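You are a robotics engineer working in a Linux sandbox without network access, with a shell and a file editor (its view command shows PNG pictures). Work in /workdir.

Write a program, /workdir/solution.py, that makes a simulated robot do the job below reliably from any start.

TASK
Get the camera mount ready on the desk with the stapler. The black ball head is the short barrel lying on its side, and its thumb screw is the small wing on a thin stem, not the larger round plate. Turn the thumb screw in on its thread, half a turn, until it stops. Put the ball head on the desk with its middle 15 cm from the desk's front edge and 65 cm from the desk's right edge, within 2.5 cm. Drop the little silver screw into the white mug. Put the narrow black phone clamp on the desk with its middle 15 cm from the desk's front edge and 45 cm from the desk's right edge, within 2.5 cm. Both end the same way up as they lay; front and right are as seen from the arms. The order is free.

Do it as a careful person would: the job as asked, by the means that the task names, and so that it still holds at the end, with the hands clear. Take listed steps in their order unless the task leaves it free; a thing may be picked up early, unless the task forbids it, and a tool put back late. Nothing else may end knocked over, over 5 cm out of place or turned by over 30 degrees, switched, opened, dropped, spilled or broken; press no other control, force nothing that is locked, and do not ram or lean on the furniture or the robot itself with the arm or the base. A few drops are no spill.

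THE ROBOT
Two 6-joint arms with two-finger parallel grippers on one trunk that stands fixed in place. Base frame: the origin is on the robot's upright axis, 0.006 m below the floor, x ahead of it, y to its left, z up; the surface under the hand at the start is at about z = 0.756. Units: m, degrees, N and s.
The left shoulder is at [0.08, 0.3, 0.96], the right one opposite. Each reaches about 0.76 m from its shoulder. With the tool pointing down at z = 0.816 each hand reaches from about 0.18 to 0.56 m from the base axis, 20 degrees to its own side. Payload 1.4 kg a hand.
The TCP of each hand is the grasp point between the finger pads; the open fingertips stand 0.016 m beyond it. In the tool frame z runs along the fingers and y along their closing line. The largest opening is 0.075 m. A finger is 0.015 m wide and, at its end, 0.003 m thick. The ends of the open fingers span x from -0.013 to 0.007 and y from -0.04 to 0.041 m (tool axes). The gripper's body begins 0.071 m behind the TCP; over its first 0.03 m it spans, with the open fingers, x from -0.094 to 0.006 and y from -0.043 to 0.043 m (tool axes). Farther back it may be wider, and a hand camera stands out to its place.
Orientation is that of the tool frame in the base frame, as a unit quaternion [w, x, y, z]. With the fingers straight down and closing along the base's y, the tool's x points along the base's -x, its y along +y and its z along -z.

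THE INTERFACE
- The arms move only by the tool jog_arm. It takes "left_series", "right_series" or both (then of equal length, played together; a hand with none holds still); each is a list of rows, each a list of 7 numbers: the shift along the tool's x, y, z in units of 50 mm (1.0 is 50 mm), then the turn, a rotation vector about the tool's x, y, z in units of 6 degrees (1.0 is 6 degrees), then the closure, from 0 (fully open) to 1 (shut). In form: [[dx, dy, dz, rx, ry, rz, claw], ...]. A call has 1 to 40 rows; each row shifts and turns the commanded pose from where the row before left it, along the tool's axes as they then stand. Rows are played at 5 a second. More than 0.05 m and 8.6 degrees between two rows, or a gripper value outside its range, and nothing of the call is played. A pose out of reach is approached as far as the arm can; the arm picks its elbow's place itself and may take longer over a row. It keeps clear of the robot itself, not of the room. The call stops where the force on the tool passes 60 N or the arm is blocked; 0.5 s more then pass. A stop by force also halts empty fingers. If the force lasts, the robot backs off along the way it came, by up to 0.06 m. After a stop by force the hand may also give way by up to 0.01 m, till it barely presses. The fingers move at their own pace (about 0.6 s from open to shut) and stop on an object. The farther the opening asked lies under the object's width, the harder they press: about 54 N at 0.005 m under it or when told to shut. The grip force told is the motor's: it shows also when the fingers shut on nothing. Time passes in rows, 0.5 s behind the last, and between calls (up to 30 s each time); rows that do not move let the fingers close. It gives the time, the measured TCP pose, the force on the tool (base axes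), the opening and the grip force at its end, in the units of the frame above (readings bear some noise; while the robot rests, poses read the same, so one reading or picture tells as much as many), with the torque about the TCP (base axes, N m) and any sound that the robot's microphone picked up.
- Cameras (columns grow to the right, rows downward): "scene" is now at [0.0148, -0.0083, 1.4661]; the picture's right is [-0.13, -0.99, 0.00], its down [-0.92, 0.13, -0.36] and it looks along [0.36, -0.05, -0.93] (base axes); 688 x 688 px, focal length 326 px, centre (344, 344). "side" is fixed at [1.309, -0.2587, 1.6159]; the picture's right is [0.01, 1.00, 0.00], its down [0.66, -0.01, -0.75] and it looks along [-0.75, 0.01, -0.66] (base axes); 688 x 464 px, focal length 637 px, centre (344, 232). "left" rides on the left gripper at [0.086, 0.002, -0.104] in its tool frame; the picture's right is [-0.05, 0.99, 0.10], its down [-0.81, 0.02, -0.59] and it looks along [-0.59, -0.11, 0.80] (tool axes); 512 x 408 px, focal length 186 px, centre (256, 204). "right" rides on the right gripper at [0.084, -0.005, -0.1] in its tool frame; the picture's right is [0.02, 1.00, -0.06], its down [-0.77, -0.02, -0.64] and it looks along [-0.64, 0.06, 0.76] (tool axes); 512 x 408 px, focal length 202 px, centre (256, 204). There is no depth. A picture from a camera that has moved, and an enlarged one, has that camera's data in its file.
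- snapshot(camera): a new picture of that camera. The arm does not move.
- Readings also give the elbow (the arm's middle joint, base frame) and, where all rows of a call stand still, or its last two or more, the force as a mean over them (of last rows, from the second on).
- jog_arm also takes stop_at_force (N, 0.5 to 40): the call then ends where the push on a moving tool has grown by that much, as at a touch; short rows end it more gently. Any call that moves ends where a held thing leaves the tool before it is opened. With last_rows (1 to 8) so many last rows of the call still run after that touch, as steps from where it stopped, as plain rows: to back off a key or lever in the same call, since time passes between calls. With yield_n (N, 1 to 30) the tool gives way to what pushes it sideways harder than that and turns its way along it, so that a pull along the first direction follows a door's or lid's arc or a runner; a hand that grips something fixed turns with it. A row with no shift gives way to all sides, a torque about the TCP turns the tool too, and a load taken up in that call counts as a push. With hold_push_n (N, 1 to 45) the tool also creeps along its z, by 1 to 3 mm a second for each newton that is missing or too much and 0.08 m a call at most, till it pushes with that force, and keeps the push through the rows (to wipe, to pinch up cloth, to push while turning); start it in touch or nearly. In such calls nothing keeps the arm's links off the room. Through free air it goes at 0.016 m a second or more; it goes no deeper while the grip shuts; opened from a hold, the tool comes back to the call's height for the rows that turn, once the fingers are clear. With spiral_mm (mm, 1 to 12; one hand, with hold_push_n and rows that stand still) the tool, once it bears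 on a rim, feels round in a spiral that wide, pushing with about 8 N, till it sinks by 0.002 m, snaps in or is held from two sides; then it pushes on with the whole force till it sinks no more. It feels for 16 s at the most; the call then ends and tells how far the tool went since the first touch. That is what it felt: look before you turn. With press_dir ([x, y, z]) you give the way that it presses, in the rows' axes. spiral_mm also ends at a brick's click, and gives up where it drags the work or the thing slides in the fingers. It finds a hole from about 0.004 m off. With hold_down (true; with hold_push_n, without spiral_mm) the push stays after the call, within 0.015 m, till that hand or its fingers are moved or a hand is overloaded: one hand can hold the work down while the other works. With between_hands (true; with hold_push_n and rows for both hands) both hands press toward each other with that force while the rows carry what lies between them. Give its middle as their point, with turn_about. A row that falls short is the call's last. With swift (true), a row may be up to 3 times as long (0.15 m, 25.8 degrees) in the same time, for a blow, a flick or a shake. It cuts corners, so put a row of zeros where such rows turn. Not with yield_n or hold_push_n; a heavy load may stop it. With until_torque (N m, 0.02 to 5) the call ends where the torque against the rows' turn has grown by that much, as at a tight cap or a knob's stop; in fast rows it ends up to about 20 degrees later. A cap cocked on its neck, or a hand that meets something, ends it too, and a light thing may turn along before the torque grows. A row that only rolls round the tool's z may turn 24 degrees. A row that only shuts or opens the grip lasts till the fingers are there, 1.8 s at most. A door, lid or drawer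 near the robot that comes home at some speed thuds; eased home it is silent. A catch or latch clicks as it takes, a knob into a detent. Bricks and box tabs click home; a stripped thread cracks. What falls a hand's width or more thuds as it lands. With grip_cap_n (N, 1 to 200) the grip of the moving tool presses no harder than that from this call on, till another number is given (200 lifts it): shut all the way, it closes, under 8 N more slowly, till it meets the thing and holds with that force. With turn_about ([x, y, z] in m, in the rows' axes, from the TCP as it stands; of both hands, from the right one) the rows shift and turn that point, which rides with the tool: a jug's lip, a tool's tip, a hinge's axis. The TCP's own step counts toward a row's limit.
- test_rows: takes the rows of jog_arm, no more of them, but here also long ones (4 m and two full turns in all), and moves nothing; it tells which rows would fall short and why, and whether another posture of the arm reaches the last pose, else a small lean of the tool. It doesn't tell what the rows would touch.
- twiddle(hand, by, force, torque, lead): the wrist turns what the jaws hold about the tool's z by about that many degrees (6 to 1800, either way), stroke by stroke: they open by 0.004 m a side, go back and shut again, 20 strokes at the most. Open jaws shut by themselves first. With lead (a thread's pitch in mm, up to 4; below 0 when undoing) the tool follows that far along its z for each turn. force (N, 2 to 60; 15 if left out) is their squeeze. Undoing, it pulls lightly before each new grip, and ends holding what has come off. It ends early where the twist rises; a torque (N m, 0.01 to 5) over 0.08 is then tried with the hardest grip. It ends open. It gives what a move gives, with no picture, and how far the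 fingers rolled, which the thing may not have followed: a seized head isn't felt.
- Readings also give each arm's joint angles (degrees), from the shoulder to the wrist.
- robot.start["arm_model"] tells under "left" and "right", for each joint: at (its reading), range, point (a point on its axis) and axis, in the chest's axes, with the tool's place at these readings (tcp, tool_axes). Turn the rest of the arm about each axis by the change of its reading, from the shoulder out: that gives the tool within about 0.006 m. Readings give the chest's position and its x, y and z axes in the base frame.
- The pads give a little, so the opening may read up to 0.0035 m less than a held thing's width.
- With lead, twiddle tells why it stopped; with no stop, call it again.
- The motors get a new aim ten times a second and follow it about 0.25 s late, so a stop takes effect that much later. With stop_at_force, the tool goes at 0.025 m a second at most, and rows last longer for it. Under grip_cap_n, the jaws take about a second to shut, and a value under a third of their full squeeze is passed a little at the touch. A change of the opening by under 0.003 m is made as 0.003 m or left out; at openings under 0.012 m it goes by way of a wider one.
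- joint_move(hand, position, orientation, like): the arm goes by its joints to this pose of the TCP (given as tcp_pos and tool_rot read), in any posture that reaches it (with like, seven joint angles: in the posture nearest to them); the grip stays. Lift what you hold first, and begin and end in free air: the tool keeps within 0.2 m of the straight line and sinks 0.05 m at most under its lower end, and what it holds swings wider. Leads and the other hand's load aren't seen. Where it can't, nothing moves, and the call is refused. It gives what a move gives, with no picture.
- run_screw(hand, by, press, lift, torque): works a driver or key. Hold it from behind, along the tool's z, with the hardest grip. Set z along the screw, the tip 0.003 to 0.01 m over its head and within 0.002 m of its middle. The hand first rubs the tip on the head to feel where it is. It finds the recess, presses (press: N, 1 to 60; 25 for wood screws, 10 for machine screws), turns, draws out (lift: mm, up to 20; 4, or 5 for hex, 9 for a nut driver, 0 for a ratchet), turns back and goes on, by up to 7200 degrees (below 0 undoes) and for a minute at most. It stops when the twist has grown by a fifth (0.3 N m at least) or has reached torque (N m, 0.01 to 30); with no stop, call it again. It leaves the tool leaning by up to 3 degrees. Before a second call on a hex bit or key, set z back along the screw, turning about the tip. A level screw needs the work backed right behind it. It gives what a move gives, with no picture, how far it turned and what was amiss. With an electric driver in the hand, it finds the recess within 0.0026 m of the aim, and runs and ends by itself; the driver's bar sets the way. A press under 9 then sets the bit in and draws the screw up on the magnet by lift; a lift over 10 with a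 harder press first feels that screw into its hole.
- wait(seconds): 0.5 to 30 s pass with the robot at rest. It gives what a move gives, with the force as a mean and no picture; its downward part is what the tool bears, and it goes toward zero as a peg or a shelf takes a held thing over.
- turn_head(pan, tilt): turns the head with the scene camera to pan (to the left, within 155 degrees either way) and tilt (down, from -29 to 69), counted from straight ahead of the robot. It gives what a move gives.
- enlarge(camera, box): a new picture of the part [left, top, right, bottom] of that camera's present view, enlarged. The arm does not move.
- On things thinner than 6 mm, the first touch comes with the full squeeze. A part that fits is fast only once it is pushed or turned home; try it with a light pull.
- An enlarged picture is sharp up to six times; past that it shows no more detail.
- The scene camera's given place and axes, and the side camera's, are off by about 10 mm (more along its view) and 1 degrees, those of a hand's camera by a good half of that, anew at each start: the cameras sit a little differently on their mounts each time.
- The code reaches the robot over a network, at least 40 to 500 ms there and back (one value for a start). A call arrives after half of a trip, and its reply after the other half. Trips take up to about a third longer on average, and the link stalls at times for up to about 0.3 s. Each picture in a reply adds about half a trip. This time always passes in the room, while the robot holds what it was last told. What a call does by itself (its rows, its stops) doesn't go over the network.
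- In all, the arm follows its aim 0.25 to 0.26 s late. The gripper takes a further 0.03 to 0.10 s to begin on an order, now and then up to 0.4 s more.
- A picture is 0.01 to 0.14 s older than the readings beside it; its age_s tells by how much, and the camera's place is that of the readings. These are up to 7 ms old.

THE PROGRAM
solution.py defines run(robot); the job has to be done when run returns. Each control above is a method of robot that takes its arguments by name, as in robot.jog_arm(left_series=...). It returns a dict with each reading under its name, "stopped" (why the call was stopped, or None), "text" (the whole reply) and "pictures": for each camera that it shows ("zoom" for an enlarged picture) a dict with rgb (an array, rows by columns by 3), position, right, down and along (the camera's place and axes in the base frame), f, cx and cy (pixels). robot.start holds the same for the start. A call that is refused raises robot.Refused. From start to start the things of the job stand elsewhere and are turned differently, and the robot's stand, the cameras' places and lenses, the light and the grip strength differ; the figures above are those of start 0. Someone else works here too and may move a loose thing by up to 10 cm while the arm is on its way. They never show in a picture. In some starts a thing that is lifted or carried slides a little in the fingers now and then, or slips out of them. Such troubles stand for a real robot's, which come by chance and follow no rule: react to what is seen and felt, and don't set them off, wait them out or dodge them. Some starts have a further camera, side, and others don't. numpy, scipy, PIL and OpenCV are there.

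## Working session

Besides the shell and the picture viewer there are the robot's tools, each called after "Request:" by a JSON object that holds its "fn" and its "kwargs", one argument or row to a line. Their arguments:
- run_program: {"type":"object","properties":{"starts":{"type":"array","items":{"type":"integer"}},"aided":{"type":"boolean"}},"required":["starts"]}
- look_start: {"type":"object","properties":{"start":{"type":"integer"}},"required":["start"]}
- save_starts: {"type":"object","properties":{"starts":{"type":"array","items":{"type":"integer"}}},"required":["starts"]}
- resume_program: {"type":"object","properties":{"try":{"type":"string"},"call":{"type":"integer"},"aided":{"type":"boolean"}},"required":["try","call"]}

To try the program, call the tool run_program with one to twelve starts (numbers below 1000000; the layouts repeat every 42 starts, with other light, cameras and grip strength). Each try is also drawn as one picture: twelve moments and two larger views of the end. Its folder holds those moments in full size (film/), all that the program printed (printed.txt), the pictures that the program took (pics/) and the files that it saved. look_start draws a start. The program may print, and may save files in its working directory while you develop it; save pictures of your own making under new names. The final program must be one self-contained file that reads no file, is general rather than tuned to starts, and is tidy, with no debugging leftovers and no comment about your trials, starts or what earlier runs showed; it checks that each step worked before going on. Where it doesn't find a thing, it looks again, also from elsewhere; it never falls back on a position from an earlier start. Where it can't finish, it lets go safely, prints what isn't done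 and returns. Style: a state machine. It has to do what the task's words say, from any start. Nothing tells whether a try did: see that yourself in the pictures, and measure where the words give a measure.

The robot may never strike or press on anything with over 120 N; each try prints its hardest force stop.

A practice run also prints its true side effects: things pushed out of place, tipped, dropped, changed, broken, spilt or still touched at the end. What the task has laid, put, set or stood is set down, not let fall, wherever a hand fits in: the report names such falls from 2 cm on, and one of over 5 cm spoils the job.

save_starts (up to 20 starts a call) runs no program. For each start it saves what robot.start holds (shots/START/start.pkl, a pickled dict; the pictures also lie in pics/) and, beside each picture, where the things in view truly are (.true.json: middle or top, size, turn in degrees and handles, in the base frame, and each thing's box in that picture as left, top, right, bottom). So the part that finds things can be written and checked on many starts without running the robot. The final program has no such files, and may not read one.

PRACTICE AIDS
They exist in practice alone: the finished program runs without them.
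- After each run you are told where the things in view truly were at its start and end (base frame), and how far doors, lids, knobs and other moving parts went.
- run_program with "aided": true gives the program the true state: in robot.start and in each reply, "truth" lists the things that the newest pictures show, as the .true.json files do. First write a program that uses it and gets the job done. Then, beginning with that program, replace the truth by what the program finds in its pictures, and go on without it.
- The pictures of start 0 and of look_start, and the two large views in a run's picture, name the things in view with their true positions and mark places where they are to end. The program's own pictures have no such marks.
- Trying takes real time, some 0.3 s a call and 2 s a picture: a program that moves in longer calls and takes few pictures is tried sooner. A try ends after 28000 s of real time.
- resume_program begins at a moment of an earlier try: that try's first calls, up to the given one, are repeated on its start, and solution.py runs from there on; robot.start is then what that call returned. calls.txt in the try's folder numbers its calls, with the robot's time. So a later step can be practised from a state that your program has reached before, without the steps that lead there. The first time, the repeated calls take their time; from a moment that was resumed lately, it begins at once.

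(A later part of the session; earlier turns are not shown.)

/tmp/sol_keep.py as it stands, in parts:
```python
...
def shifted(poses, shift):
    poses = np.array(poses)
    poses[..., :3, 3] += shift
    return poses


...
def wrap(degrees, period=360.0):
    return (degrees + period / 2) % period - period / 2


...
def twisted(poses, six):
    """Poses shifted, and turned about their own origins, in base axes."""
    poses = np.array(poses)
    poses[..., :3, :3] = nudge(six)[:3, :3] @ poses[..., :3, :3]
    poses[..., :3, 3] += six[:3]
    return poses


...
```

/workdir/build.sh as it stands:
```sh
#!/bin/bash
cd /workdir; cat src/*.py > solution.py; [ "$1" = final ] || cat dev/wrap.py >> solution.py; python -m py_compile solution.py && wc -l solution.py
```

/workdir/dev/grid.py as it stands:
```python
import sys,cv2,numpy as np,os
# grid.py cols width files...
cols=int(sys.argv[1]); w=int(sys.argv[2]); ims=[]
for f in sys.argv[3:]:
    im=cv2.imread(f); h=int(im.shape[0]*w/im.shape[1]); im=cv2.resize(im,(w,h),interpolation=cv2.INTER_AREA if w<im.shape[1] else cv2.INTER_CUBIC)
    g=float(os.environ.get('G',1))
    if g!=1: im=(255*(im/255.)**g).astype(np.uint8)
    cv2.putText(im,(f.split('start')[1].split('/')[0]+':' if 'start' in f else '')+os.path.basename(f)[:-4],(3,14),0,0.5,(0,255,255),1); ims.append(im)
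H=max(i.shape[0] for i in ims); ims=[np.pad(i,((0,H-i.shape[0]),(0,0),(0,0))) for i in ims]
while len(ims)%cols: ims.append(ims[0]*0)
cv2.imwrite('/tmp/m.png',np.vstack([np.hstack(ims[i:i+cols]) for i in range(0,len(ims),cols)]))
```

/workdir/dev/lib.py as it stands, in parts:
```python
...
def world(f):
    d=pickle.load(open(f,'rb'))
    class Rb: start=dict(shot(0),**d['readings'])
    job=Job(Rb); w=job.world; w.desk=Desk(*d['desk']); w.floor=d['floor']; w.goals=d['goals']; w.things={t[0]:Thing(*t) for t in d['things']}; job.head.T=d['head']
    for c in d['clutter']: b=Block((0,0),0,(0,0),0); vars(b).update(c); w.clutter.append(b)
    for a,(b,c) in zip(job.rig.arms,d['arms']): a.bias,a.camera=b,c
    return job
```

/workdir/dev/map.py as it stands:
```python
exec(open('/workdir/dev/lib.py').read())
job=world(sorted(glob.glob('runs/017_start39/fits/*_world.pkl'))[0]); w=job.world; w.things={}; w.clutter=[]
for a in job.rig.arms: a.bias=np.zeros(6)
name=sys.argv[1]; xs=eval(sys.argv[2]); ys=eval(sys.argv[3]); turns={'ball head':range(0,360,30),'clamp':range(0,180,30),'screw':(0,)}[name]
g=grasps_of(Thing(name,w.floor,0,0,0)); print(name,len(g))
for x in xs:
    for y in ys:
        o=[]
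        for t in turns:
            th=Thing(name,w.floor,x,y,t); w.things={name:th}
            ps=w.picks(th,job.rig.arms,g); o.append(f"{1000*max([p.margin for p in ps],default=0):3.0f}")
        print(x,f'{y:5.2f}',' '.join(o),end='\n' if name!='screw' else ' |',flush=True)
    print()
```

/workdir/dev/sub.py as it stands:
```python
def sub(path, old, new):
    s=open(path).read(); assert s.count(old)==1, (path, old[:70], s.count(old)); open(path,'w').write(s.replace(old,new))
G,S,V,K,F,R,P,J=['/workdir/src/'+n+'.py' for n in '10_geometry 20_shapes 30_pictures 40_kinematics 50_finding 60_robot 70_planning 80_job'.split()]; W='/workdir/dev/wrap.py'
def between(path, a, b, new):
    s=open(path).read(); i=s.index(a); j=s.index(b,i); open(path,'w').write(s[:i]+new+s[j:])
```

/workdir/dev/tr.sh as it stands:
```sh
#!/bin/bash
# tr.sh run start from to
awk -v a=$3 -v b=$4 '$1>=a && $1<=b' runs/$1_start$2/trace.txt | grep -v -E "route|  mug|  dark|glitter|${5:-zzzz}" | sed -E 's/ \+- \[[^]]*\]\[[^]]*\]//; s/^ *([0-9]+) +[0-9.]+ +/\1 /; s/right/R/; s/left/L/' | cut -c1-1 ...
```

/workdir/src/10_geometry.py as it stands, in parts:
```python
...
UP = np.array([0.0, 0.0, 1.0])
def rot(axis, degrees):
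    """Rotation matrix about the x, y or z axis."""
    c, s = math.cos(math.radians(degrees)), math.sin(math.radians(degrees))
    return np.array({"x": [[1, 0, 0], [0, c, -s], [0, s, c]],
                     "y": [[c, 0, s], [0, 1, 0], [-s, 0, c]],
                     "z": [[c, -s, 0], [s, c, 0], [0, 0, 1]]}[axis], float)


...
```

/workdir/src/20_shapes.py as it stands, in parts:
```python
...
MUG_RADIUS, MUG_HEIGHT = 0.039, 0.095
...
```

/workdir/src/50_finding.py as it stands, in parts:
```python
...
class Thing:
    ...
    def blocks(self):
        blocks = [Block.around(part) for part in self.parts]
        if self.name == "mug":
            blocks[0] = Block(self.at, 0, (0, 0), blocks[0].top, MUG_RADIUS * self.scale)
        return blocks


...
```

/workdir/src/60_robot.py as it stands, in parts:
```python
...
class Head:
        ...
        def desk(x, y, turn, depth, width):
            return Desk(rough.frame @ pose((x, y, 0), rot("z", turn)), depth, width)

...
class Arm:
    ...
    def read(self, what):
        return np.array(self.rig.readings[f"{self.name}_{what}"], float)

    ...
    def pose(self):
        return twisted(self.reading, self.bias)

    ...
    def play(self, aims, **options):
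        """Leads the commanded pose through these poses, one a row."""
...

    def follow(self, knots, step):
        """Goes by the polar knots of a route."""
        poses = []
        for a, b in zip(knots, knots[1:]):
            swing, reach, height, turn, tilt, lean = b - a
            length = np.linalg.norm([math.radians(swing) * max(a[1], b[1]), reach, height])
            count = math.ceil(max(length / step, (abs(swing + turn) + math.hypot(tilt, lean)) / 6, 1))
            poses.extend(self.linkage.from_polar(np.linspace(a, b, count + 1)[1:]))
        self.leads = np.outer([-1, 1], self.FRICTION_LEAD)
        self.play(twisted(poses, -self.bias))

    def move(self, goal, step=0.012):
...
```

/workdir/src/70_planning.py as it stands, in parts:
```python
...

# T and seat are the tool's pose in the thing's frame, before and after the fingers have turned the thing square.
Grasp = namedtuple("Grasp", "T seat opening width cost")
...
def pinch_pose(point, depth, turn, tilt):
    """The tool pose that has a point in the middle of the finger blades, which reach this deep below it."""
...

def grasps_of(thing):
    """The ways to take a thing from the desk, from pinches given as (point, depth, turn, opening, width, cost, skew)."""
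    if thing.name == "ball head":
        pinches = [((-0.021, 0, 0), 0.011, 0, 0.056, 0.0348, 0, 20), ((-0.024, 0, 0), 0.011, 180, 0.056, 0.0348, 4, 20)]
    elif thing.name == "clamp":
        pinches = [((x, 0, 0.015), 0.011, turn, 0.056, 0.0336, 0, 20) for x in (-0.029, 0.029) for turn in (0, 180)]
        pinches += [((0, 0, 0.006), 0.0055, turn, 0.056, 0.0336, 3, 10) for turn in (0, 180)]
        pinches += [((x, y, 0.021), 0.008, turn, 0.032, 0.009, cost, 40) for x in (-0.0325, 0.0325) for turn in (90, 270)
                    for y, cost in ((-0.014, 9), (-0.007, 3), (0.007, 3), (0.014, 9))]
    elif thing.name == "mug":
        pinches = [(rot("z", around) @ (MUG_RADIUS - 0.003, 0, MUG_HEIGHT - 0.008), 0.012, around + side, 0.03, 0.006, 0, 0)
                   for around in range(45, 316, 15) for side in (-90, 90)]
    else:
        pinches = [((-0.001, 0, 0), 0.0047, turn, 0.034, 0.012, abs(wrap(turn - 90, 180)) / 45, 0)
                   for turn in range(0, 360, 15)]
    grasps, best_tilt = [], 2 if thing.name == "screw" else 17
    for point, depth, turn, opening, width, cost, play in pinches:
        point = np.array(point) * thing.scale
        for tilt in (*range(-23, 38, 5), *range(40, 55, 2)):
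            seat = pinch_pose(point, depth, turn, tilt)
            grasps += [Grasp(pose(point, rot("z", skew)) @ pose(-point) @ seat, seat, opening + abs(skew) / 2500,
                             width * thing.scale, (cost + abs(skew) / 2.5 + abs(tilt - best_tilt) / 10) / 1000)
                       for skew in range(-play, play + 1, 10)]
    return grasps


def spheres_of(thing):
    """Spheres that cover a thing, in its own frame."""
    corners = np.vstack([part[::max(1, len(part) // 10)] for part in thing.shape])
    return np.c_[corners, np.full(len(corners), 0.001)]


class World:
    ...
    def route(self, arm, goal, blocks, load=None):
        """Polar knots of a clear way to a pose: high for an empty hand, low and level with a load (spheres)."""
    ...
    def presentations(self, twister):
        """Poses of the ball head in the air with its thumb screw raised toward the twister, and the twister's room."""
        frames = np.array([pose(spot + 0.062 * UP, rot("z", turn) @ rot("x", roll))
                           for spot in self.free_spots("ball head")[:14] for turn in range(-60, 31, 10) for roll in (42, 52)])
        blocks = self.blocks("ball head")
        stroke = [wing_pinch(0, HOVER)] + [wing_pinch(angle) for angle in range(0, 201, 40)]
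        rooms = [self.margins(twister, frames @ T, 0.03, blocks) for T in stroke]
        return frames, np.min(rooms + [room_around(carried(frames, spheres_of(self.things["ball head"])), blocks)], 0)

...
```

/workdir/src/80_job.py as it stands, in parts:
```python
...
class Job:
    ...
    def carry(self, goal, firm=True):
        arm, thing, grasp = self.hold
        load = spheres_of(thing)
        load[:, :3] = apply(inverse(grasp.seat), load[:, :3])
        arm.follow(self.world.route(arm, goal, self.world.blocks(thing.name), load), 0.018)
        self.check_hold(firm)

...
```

```bash
cd /workdir && dev/tr.sh 017 39 78 114; sed -n 1,40p src/50_finding.py
```

```text
80 things ball head [-45 90] clamp [300 27] False clutter 2
80 == look_around cpu 24 real 132 
80 == take_ball_head cpu 24 real 132 
80 take ball head R margin 9 cost 1.5 [-25 0 5] [0 -2 0]
82 ~ camera ball head [0.246, 0.004, 0.76] -1.0 0
82 ~ ball head camera plate 2.2
83 ~ camera ball head [0.237, -0.004, 0.76] -10.0 0
83 ~ ball head camera plate 11.1
83 sight R [-16.2 16.2 -1.7][3.5 5.0 -0.1] q0.20 sw0 False
83 TROUBLE adopt the thing is not where it was
83 == recover cpu 26 real 140 
84 ~ camera ball head [0.225, -0.015, 0.76] -18.0 0
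84 == choose cpu 26 real 147 ['mug', 'screw']
88 things ball head [-101 21] clamp [300 27] False clutter 2
88 == look_around cpu 31 real 162 
88 == take_ball_head cpu 31 real 162 
88 take ball head L margin 2 cost 6.9 [-19 -0 4] [180 -46 0]
89 ~ ball head camera plate 21.3
91 sight L [3.2 8.2 -6.5][2.0 0.1 -1.6] q0.79 sw2 True
93 settle L n2 [-0.3 -0.2 -1.4][0.1 -0.1 0.2] lead [3 -3 5] F [-0 -1 -3]
94 sight L [4.8 9.6 -7.7][2.2 0.1 -1.5] q0.75 sw1 True
95 grip L 56 -> 55.6 0.0
97 settle L n2 [0.2 -0.2 0.6][-0.2 0.1 -0.1] lead [2 -2 -1] F [-1 2 1]
98 TEXT L hand out of reach, approached as far as the arm can: row 5 (row 5: the arm would meet the robot's body; short by 0.005 m
98 TROUBLE call joint_move was refused: it found no way there; nothing moved
99 TEXT L hand out of reach, approached as far as the arm can: row 1 (row 1: the arm would meet the robot's body; short by 0.004 m
99 TROUBLE call joint_move was refused: it found no way there; nothing moved
100 TEXT L hand out of reach, approached as far as the arm can: row 1 (row 1: the arm would meet the robot's body; short by 0.004 
100 TROUBLE call joint_move was refused: it found no way there; nothing moved
101 TEXT L hand out of reach, approached as far as the arm can: row 1 (row 1: the arm would meet the robot's body; short by 0.004 
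101 TROUBLE call joint_move was refused: it found no way there; nothing moved
102 TEXT L hand out of reach, approached as far as the arm can: row 1 (row 1: the arm would meet the robot's body; short by 0.004 
102 TROUBLE call joint_move was refused: it found no way there; nothing moved
103 TEXT L hand out of reach, approached as far as the arm can: row 1 (row 1: the arm would meet the robot's body; short by 0.004 
103 TROUBLE call joint_move was refused: it found no way there; nothing moved
104 TEXT L hand out of reach, approached as far as the arm can: row 1 (row 1: the arm would meet the robot's body; short by 0.004 
104 TROUBLE call joint_move was refused: it found no way there; nothing moved
105 TEXT L hand out of reach, approached as far as the arm can: row 1 (row 1: the arm would meet the robot's body; short by 0.004 
105 TROUBLE call joint_move was refused: it found no way there; nothing moved
105 settle L n8 [1.5 5.3 5.0][-0.2 -0.2 0.1] lead [0 0 0] F [-2 2 2]
106 grip L 56 -> 55.6 0.1
107 TROUBLE take the fingers did not close on the ball head
107 == recover cpu 33 real 183 
109 == choose cpu 34 real 190 ['mug', 'screw']
113 things ball head [-102 22] clamp [300 27] False clutter 2
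113 == look_around cpu 39 real 202 
113 == take_ball_head cpu 39 real 202 
113 TROUBLE take_ball_head the ball head cannot be reached
113 == recover cpu 39 real 202 
113 == choose cpu 39 real 202 ['mug', 'screw']
# --------------------------------------------------------------------------- finding the desk and the things

Desk = namedtuple("Desk", "frame depth width")  # frame: origin in the front right corner, x to the back, y to the left


def masked_mean(values, valid, axis):
    return (values * valid).sum(axis) / (valid.sum(axis) + 0.1 * valid.shape[axis])


def seam_map(plan):
    """How much each place of a plan looks like a thin dark line on a light top, from 0 to 1."""
    light = np.median(plan.grey[~plan.hidden])
    groove = cv2.morphologyEx(plan.grey, cv2.MORPH_BLACKHAT, disc(5)) / light
    return np.clip(groove / 0.1 - 0.3, 0, 1) * ~plan.hidden * (cv2.blur(plan.grey, (9, 9)) > 0.6 * light)


def step_profile(plan, axis, part):
    """How clearly a straight step in brightness crosses a part of the plan, for each row (axis 0) or column."""
    window = (31, 1) if axis == 0 else (1, 31)
    slope = np.abs(np.gradient(cv2.blur(np.log(plan.grey + 10), window), axis=axis))
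    valid = cv2.blur(plan.hidden.astype(np.float32), window) == 0
    profile = masked_mean(np.minimum(slope / 0.015, 1)[part], valid[part], 1 - axis)
    return profile - ndimage.median_filter(profile, 21)


def find_desk(view, height):
    """The desk, from its front and right edges and from its seams to the desks behind it and to its left."""
    plan = view.from_above(pose((0, 0, height)), (0.0, 1.2), (-0.9, 0.9), 0.003)
    seams = seam_map(plan)
    points = plan.on_plane(np.argwhere(seams > 0)[:, ::-1], height)
    turns, distances = np.arange(-60, 60, 0.15), np.arange(0.45, 1.1, 0.002)
    votes = np.array([np.histogram(points @ rot("z", turn)[:, 0], distances, weights=seams[seams > 0])[0]
                      for turn in turns])
    votes = ndimage.gaussian_filter1d(votes, 1.0) - ndimage.gaussian_filter1d(votes, 6.0)
    k, m = np.unravel_index(votes.argmax(), votes.shape)
    back = pose((0, 0, height), rot("z", turns[k])) @ pose((distances[m] + 0.001, 0, 0))

    pixel, beyond, side = 0.002, 0.4, 1.1
    plan = view.from_above(back, (-0.75, beyond), (-side, side), pixel)
    seams, row = seam_map(plan), round(beyond / pixel)
```

```bash
cd /workdir && cat > /tmp/e.py <<'EOF'
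exec(open('/workdir/dev/sub.py').read())
sub(P,'''# T and seat are''','''# Where and how the fingers can shut on a thing, in its frame; play is how far off square they may come to it.
Pinch = namedtuple("Pinch", "point depth turn opening width cost play lean", defaults=(0, 0, 0))
# T and seat are''')
between(P,'def grasps_of(thing):','def spheres_of','''def pinches_of(name):
    if name == "ball head":  # round the rear of its barrel
        return [Pinch((x, 0, 0), depth, turn, opening, 0.0348, cost + abs(lean) / 2, 20, lean)
                for x, turn, cost in ((-0.021, 0, 0), (-0.024, 180, 4))
                for depth, opening, leans in ((0.011, 0.056, (0,)), (0.0062, 0.048, (-20, 20))) for lean in leans]
    if name == "clamp":  # across a jaw, across the middle, or by the wall of a jaw
        return ([Pinch((x, 0, 0.015), 0.011, turn, 0.056, 0.0336, 0, 20) for x in (-0.029, 0.029) for turn in (0, 180)]
                + [Pinch((0, 0, 0.006), 0.0055, turn, 0.056, 0.0336, 3, 10) for turn in (0, 180)]
                + [Pinch((x, y, 0.021), 0.008, turn, 0.032, 0.009, cost, 40) for x in (-0.0325, 0.0325)
                   for turn in (90, 270) for y, cost in ((-0.014, 9), (-0.007, 3), (0.007, 3), (0.014, 9))])
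    if name == "mug":  # by its rim
        return [Pinch(rot("z", around) @ (MUG_RADIUS - 0.003, 0, MUG_HEIGHT - 0.008), 0.012, around + side, 0.03, 0.006)
                for around in range(45, 316, 15) for side in (-90, 90)]
    return [Pinch((-0.001, 0, 0), 0.0047, turn, 0.034, 0.012, abs(wrap(turn - 90, 180)) / 45)
            for turn in range(0, 360, 15)]


def grasps_of(thing):
    """The ways to take a thing from the desk."""
    grasps, best_tilt = [], 2 if thing.name == "screw" else 17
    for pinch in pinches_of(thing.name):
        at = pose(np.array(pinch.point) * thing.scale, rot("x", pinch.lean))
        for tilt in (*range(-23, 38, 5), *range(40, 55, 2)):
            square = pinch_pose(np.zeros(3), pinch.depth, pinch.turn, tilt)
            for skew in range(-pinch.play, pinch.play + 1, 10):
                cost = pinch.cost + abs(skew) / 2.5 + abs(tilt - best_tilt) / 10
                grasps.append(Grasp(at @ pose(rotation=rot("z", skew)) @ square, at @ square,
                                    pinch.opening + abs(skew) / 2500, pinch.width * thing.scale, cost / 1000))
    return grasps


''')
EOF
python /tmp/e.py && time python dev/map.py "ball head" "(.2,.22,.24,.28)" "(-.3,-.15,0,.15)"
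```

```text
ball head 630
0.2 -0.30   0   3   0   9  22  35  36  35  21   9   0   3
0.2 -0.15   0   3   0   9  21  36  36  35  21   9   0   3
0.2  0.00   0   3   0   9  22  35  36  35  21   9   0   3
0.2  0.15   0   3   0   9  22  35  39  35  21   9   0   3

0.22 -0.30   6   6  10  29  41  43  40  46  41  29  12   9
0.22 -0.15   8   6  19  29  41  43  41  46  41  29  19   9
0.22  0.00   8  14  19  29  41  42  39  46  41  29  20  14
0.22  0.15   6   6  19  29  41  41  40  45  41  28  19   8

0.24 -0.30   6   7  24  45  45  46  45  47  45  45  24  10
0.24 -0.15  15  13  22  39  40  46  45  47  45  46  32  15
0.24  0.00  10  18  32  45  45  44  45  47  47  46  32  18
0.24  0.15  15  15  32  45  45  44  44  46  45  42  19  13

0.28 -0.30  10  20  38  41  43  45  45  45  45  41  43  15
0.28 -0.15  27  29  37  40  41  45  45  45  45  45  43  26
0.28  0.00  20  29  37  43  45  45  45  47  45  45  43  29
0.28  0.15  20  26  43  41  45  45  47  47  43  38  36  29

real	0m28.666s
user	0m28.608s
sys	0m0.083s
```

```bash
cd /workdir && cat > /tmp/e.py <<'EOF'
exec(open('/workdir/dev/sub.py').read())
sub(R,'''    def follow(self, knots, step):
        """Goes by the polar knots of a route."""''','''    def follow(self, knots, step, sag=0.0):
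        """Goes by the polar knots of a route, aiming higher by as much as a load makes the arm sag."""''')
sub(R,'''        self.play(twisted(poses, -self.bias))
''','''        self.play(shifted(twisted(poses, -self.bias), sag * UP))
''')
sub(J,'''        arm.follow(self.world.route(arm, goal, self.world.blocks(thing.name), load), 0.018)
''','''        sag = np.clip(0.7 * (arm.aim - arm.reading)[2, 3], 0.003, 0.02)
        arm.follow(self.world.route(arm, goal, self.world.blocks(thing.name), load), 0.018, sag)
''')
sub(P,'spot + 0.062 * UP','spot + 0.068 * UP')
EOF
python /tmp/e.py; dev/tr.sh 017 37 84 125; python dev/grid.py 2 512 runs/017_start37/fits/103_sight.jpg $(ls runs/017_start37/fits/*_sight.jpg | tail -4 | head -1)
```

```text
84 settle R n2 [-1.3 0.0 -1.1][-0.0 0.3 -0.0] lead [1 3 4] F [1 2 -2]
85 sight R [5.3 -12.1 -6.9][-3.3 0.8 1.9] q0.94 sw0 True
86 grip R 56 -> 56.1 0.1
88 settle R n2 [-0.4 -0.6 -1.4][-0.1 0.1 -0.2] lead [-1 -0 -6] F [-3 -6 1]
92 settle R n4 [0.3 0.9 -0.3][0.2 -0.2 0.1] lead [2 2 -3] F [-1 -3 0]
93 grip R 0 -> 35.0 5.2
94 grip R 0 -> 34.3 47.9
95 ~ camera ball head [0.307, 0.056, 0.788] -103.0 0
95 settle R n1 [0.1 -0.2 -2.9][-0.2 0.0 -0.1] lead [4 4 10] F [4 6 -3]
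96 seat [1.0 0.0 0.2][-0.4 -1.1 0.4] q0.86 w34.3
96 == present cpu 26 real 165 
97 ~ camera ball head [0.353, 0.156, 0.791] -82.0 40
98 seat [0.1 -0.0 -0.4][-0.3 -0.3 -0.1] q0.88 w34.3
99 ~ camera ball head [0.358, 0.162, 0.8] -80.0 41
100 ~ camera ball head [0.358, 0.162, 0.804] -81.0 42
100 settle R n2 [-1.2 -1.5 -0.9][-0.2 0.4 0.1] lead [4 3 13] F [1 4 -3]
100 == pinch_wing cpu 27 real 174 
102 settle L n1 [0.3 -0.9 -0.4][0.1 -0.2 0.2] lead [-1 -2 -1] F [0 2 2]
103 sight L [-1.3 -4.7 7.3][-0.5 -0.6 -0.5] q0.64 sw-0 False
103 TROUBLE adopt the thing is not where it was
103 == recover cpu 30 real 184 
104 == set_down cpu 30 real 192 
105 ~ camera ball head [0.358, 0.094, 0.78] -31.0 1
106 seat [0.3 0.1 -1.0][0.3 -0.7 -0.3] q0.92 w34.3
107 ~ camera ball head [0.36, 0.099, 0.776] -30.0 1
109 ~ camera ball head [0.363, 0.102, 0.78] -30.0 2
109 settle R n3 [1.5 0.9 2.3][0.0 -0.1 -0.0] lead [3 2 -2] F [2 2 -1]
111 ~ camera ball head [0.364, 0.103, 0.775] -30.0 2
113 ~ camera ball head [0.365, 0.104, 0.77] -30.0 2
116 touch R n7 [351.1 82.6 774.4]
118 ~ camera ball head [0.362, 0.1, 0.769] -30.0 1
118 settle R n2 [-0.4 -0.5 0.6][-0.2 -0.0 -0.0] lead [2 3 9] F [4 4 -2]
119 grip R 52 -> 52.4 0.2
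120 settle R n1 [1.1 1.0 1.8][0.2 -0.0 0.0] lead [2 3 10] F [1 0 -2]
122 == choose cpu 32 real 221 ['mug', 'screw']
```

View /tmp/m.png

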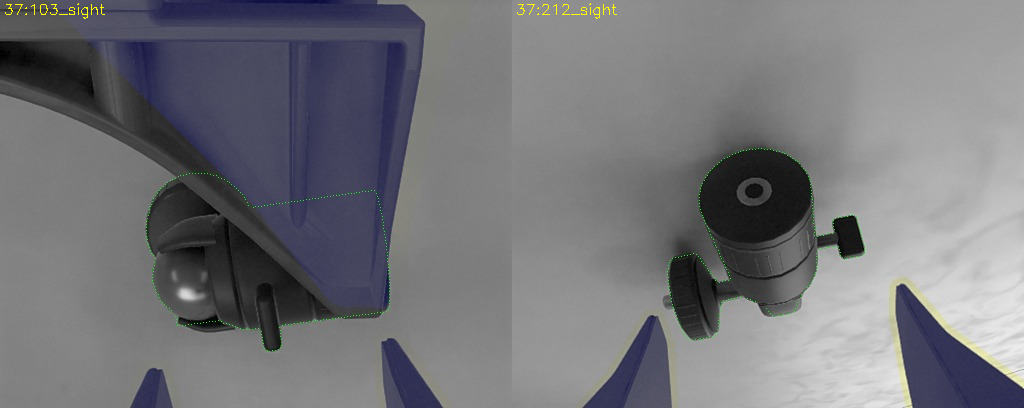

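```bash
cd /workdir && for f in runs/01[4-7]_start*/trace.txt; do awk '/== /{st=$4} /sight/ && st=="pinch_wing"{for(i=1;i<=NF;i++) if($i ~ /^q0/) printf "%s ", substr($i,2)}' $f; done; echo; echo others; for f in runs/01[4-7]_start*/trace.txt; do awk '/== /{st=$4} /sight/ && st!="pinch_wing"{for(i=1;i<=NF;i++) if($i ~ /^q0/) print substr($i,2)}' $f; done | sort | head -30 | tr '\n' ' '; echo; sed -n '/^def fit_outline/,/^def /p' src/30_pictures.py
```

```text
0.87 0.88 0.88 0.87 0.89 0.87 0.81 0.89 0.88 0.88 0.86 0.89 0.80 0.89 0.88 0.88 0.90 0.89 0.76 0.81 0.79 0.88 0.83 0.87 0.87 0.90 0.89 0.91 0.91 0.88 0.82 0.91 0.86 0.90 0.49 0.80 0.76 0.89 0.90 0.62 0.79 0.77 0.87 0.90 0.88 0.87 0.73 0.74 0.72 0.85 0.63 0.64 0.49 0.52 0.90 0.82 0.85 0.87 0.87 0.90 0.88 0.86 0.89 0.64 0.85 0.88 0.88 0.89 0.90 0.88 0.88 0.89 
others
0.00 0.00 0.07 0.07 0.18 0.19 0.20 0.53 0.57 0.58 0.60 0.64 0.74 0.74 0.75 0.75 0.76 0.77 0.77 0.77 0.78 0.79 0.79 0.79 0.79 0.81 0.81 0.81 0.81 0.82 
def fit_outline(view, build, start, spread, reach, polarity=1, contrast=6.0, prior=None):
    """Moves the values of build(values) -> convex parts until their outline lies on the picture's edges.

    spread (standard deviations, or a covariance) tells how far the values may lie from prior (or start);
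    reach is in pixels. The quality is the share of the visible outline that ends on an edge.
    """
    values = np.array(start, float)
    root = np.diag(spread) if np.ndim(spread) == 1 else np.linalg.cholesky(spread)
    prior = values.copy() if prior is None else np.array(prior, float)
    for width in np.concatenate([np.geomspace(max(reach, 3), 3, 7), [3, 3, 3]]):
        corners = [view.project(part) for part in build(values)]
        i, j, share, normals = outline(corners, 3.0)
        flat = np.vstack(corners)
        points = flat[i] + share[:, None] * (flat[j] - flat[i])
        seen = view.shows(points, 3)
        if seen.sum() < 12:
            return Fit(values, 0.0, root @ root.T)
        i, j, share, normals, points = i[seen], j[seen], share[seen, None], normals[seen], points[seen]
        offset, strength = find_edges(view.smooth, points, normals, width, polarity)
        J = np.empty((len(points), len(values)))
        for k, step in enumerate(root.T * 1e-3):
            move = (view.project(np.vstack(build(values + step))) - flat) / 1e-3
            J[:, k] = np.sum((move[i] + share * (move[j] - move[i])) * normals, 1)
        trust = np.clip(strength / contrast - 0.5, 0, 1) / (2.0 + width / 3) ** 2
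        change = np.zeros(len(values))
        for _ in range(4):
            weight = trust / (1 + ((offset - J @ change) / (width / 3)) ** 2)
            H = J.T @ (J * weight[:, None]) + np.eye(len(values))
            change = np.linalg.solve(H, J.T @ (weight * offset) + np.linalg.solve(root, prior - values))
        values = values + root @ change
    on_edge = (np.abs(offset - J @ change) < 1.8) & (strength > contrast)
    return Fit(values, float(on_edge.mean()), root @ np.linalg.solve(H, root.T))
```

```bash
cd /workdir && fs=$(for f in runs/01[4-7]_start*/trace.txt; do awk -v d=$(dirname $f) '/== /{st=$4} /sight/{for(i=1;i<=NF;i++) if($i ~ /^q0/ && substr($i,2)+0<0.7 && substr($i,2)+0>0.3) printf "%s/fits/%03d_sight.jpg ", d, $1}' $f; done); echo $fs; python dev/grid.py 4 380 $fs
```

```text
runs/014_start11/fits/098_sight.jpg runs/014_start22/fits/065_sight.jpg runs/015_start25/fits/148_sight.jpg runs/015_start26/fits/137_sight.jpg runs/015_start8/fits/118_sight.jpg runs/015_start8/fits/120_sight.jpg runs/015_start8/fits/165_sight.jpg runs/015_start8/fits/207_sight.jpg runs/015_start8/fits/264_sight.jpg runs/015_start8/fits/304_sight.jpg runs/017_start35/fits/166_sight.jpg runs/017_start37/fits/103_sight.jpg
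```

View /tmp/m.png

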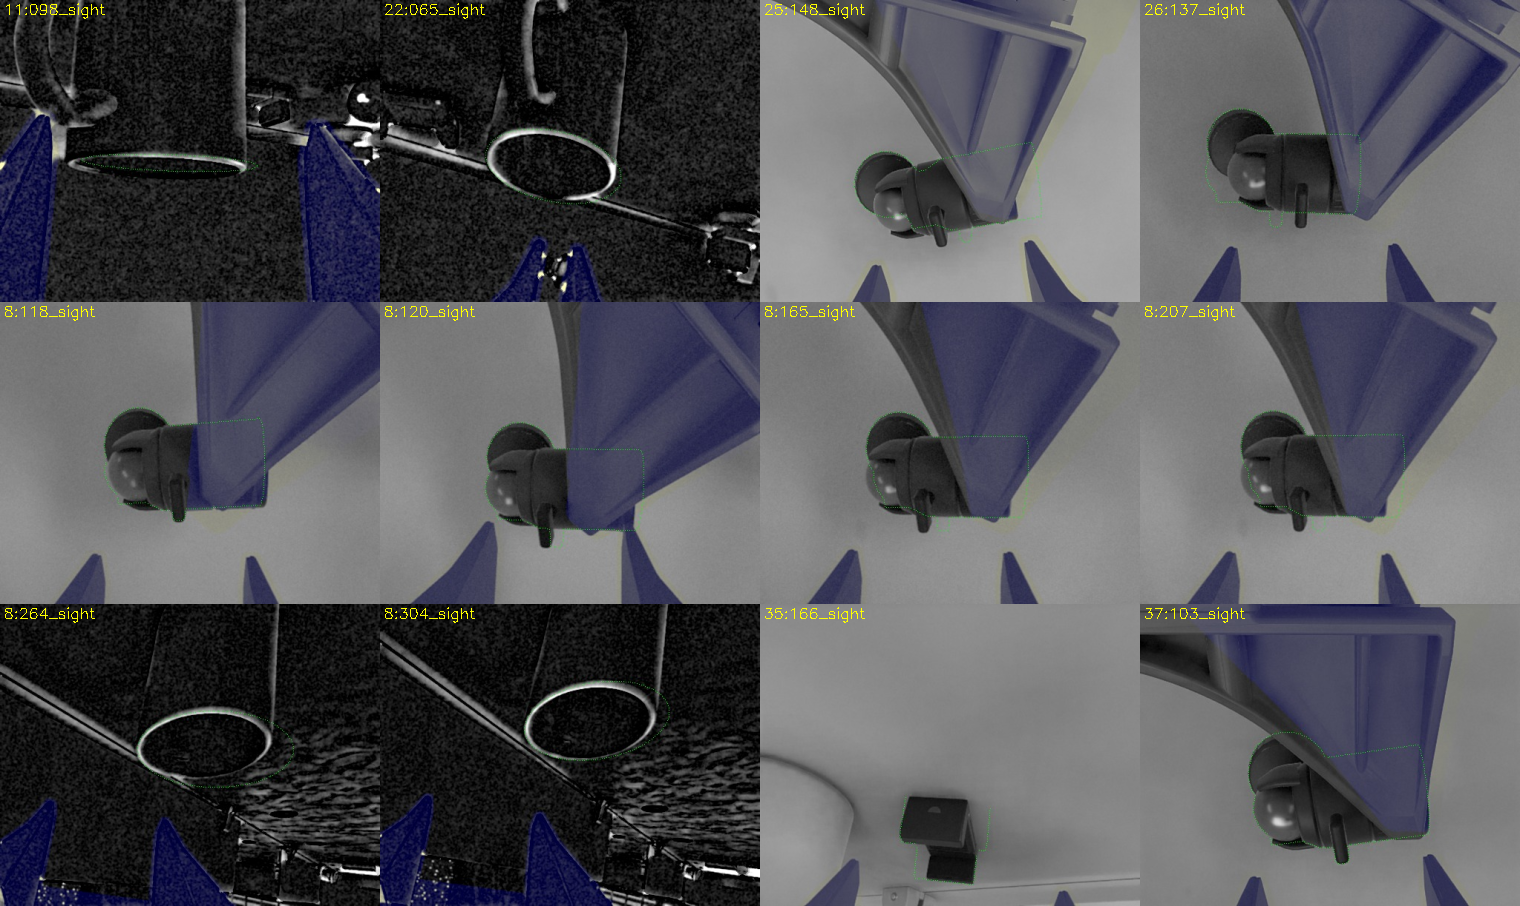

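```bash
cd /workdir && ./build.sh && python -c "import ast;ast.parse(open('solution.py').read())"
```

```text
1910 solution.py
```

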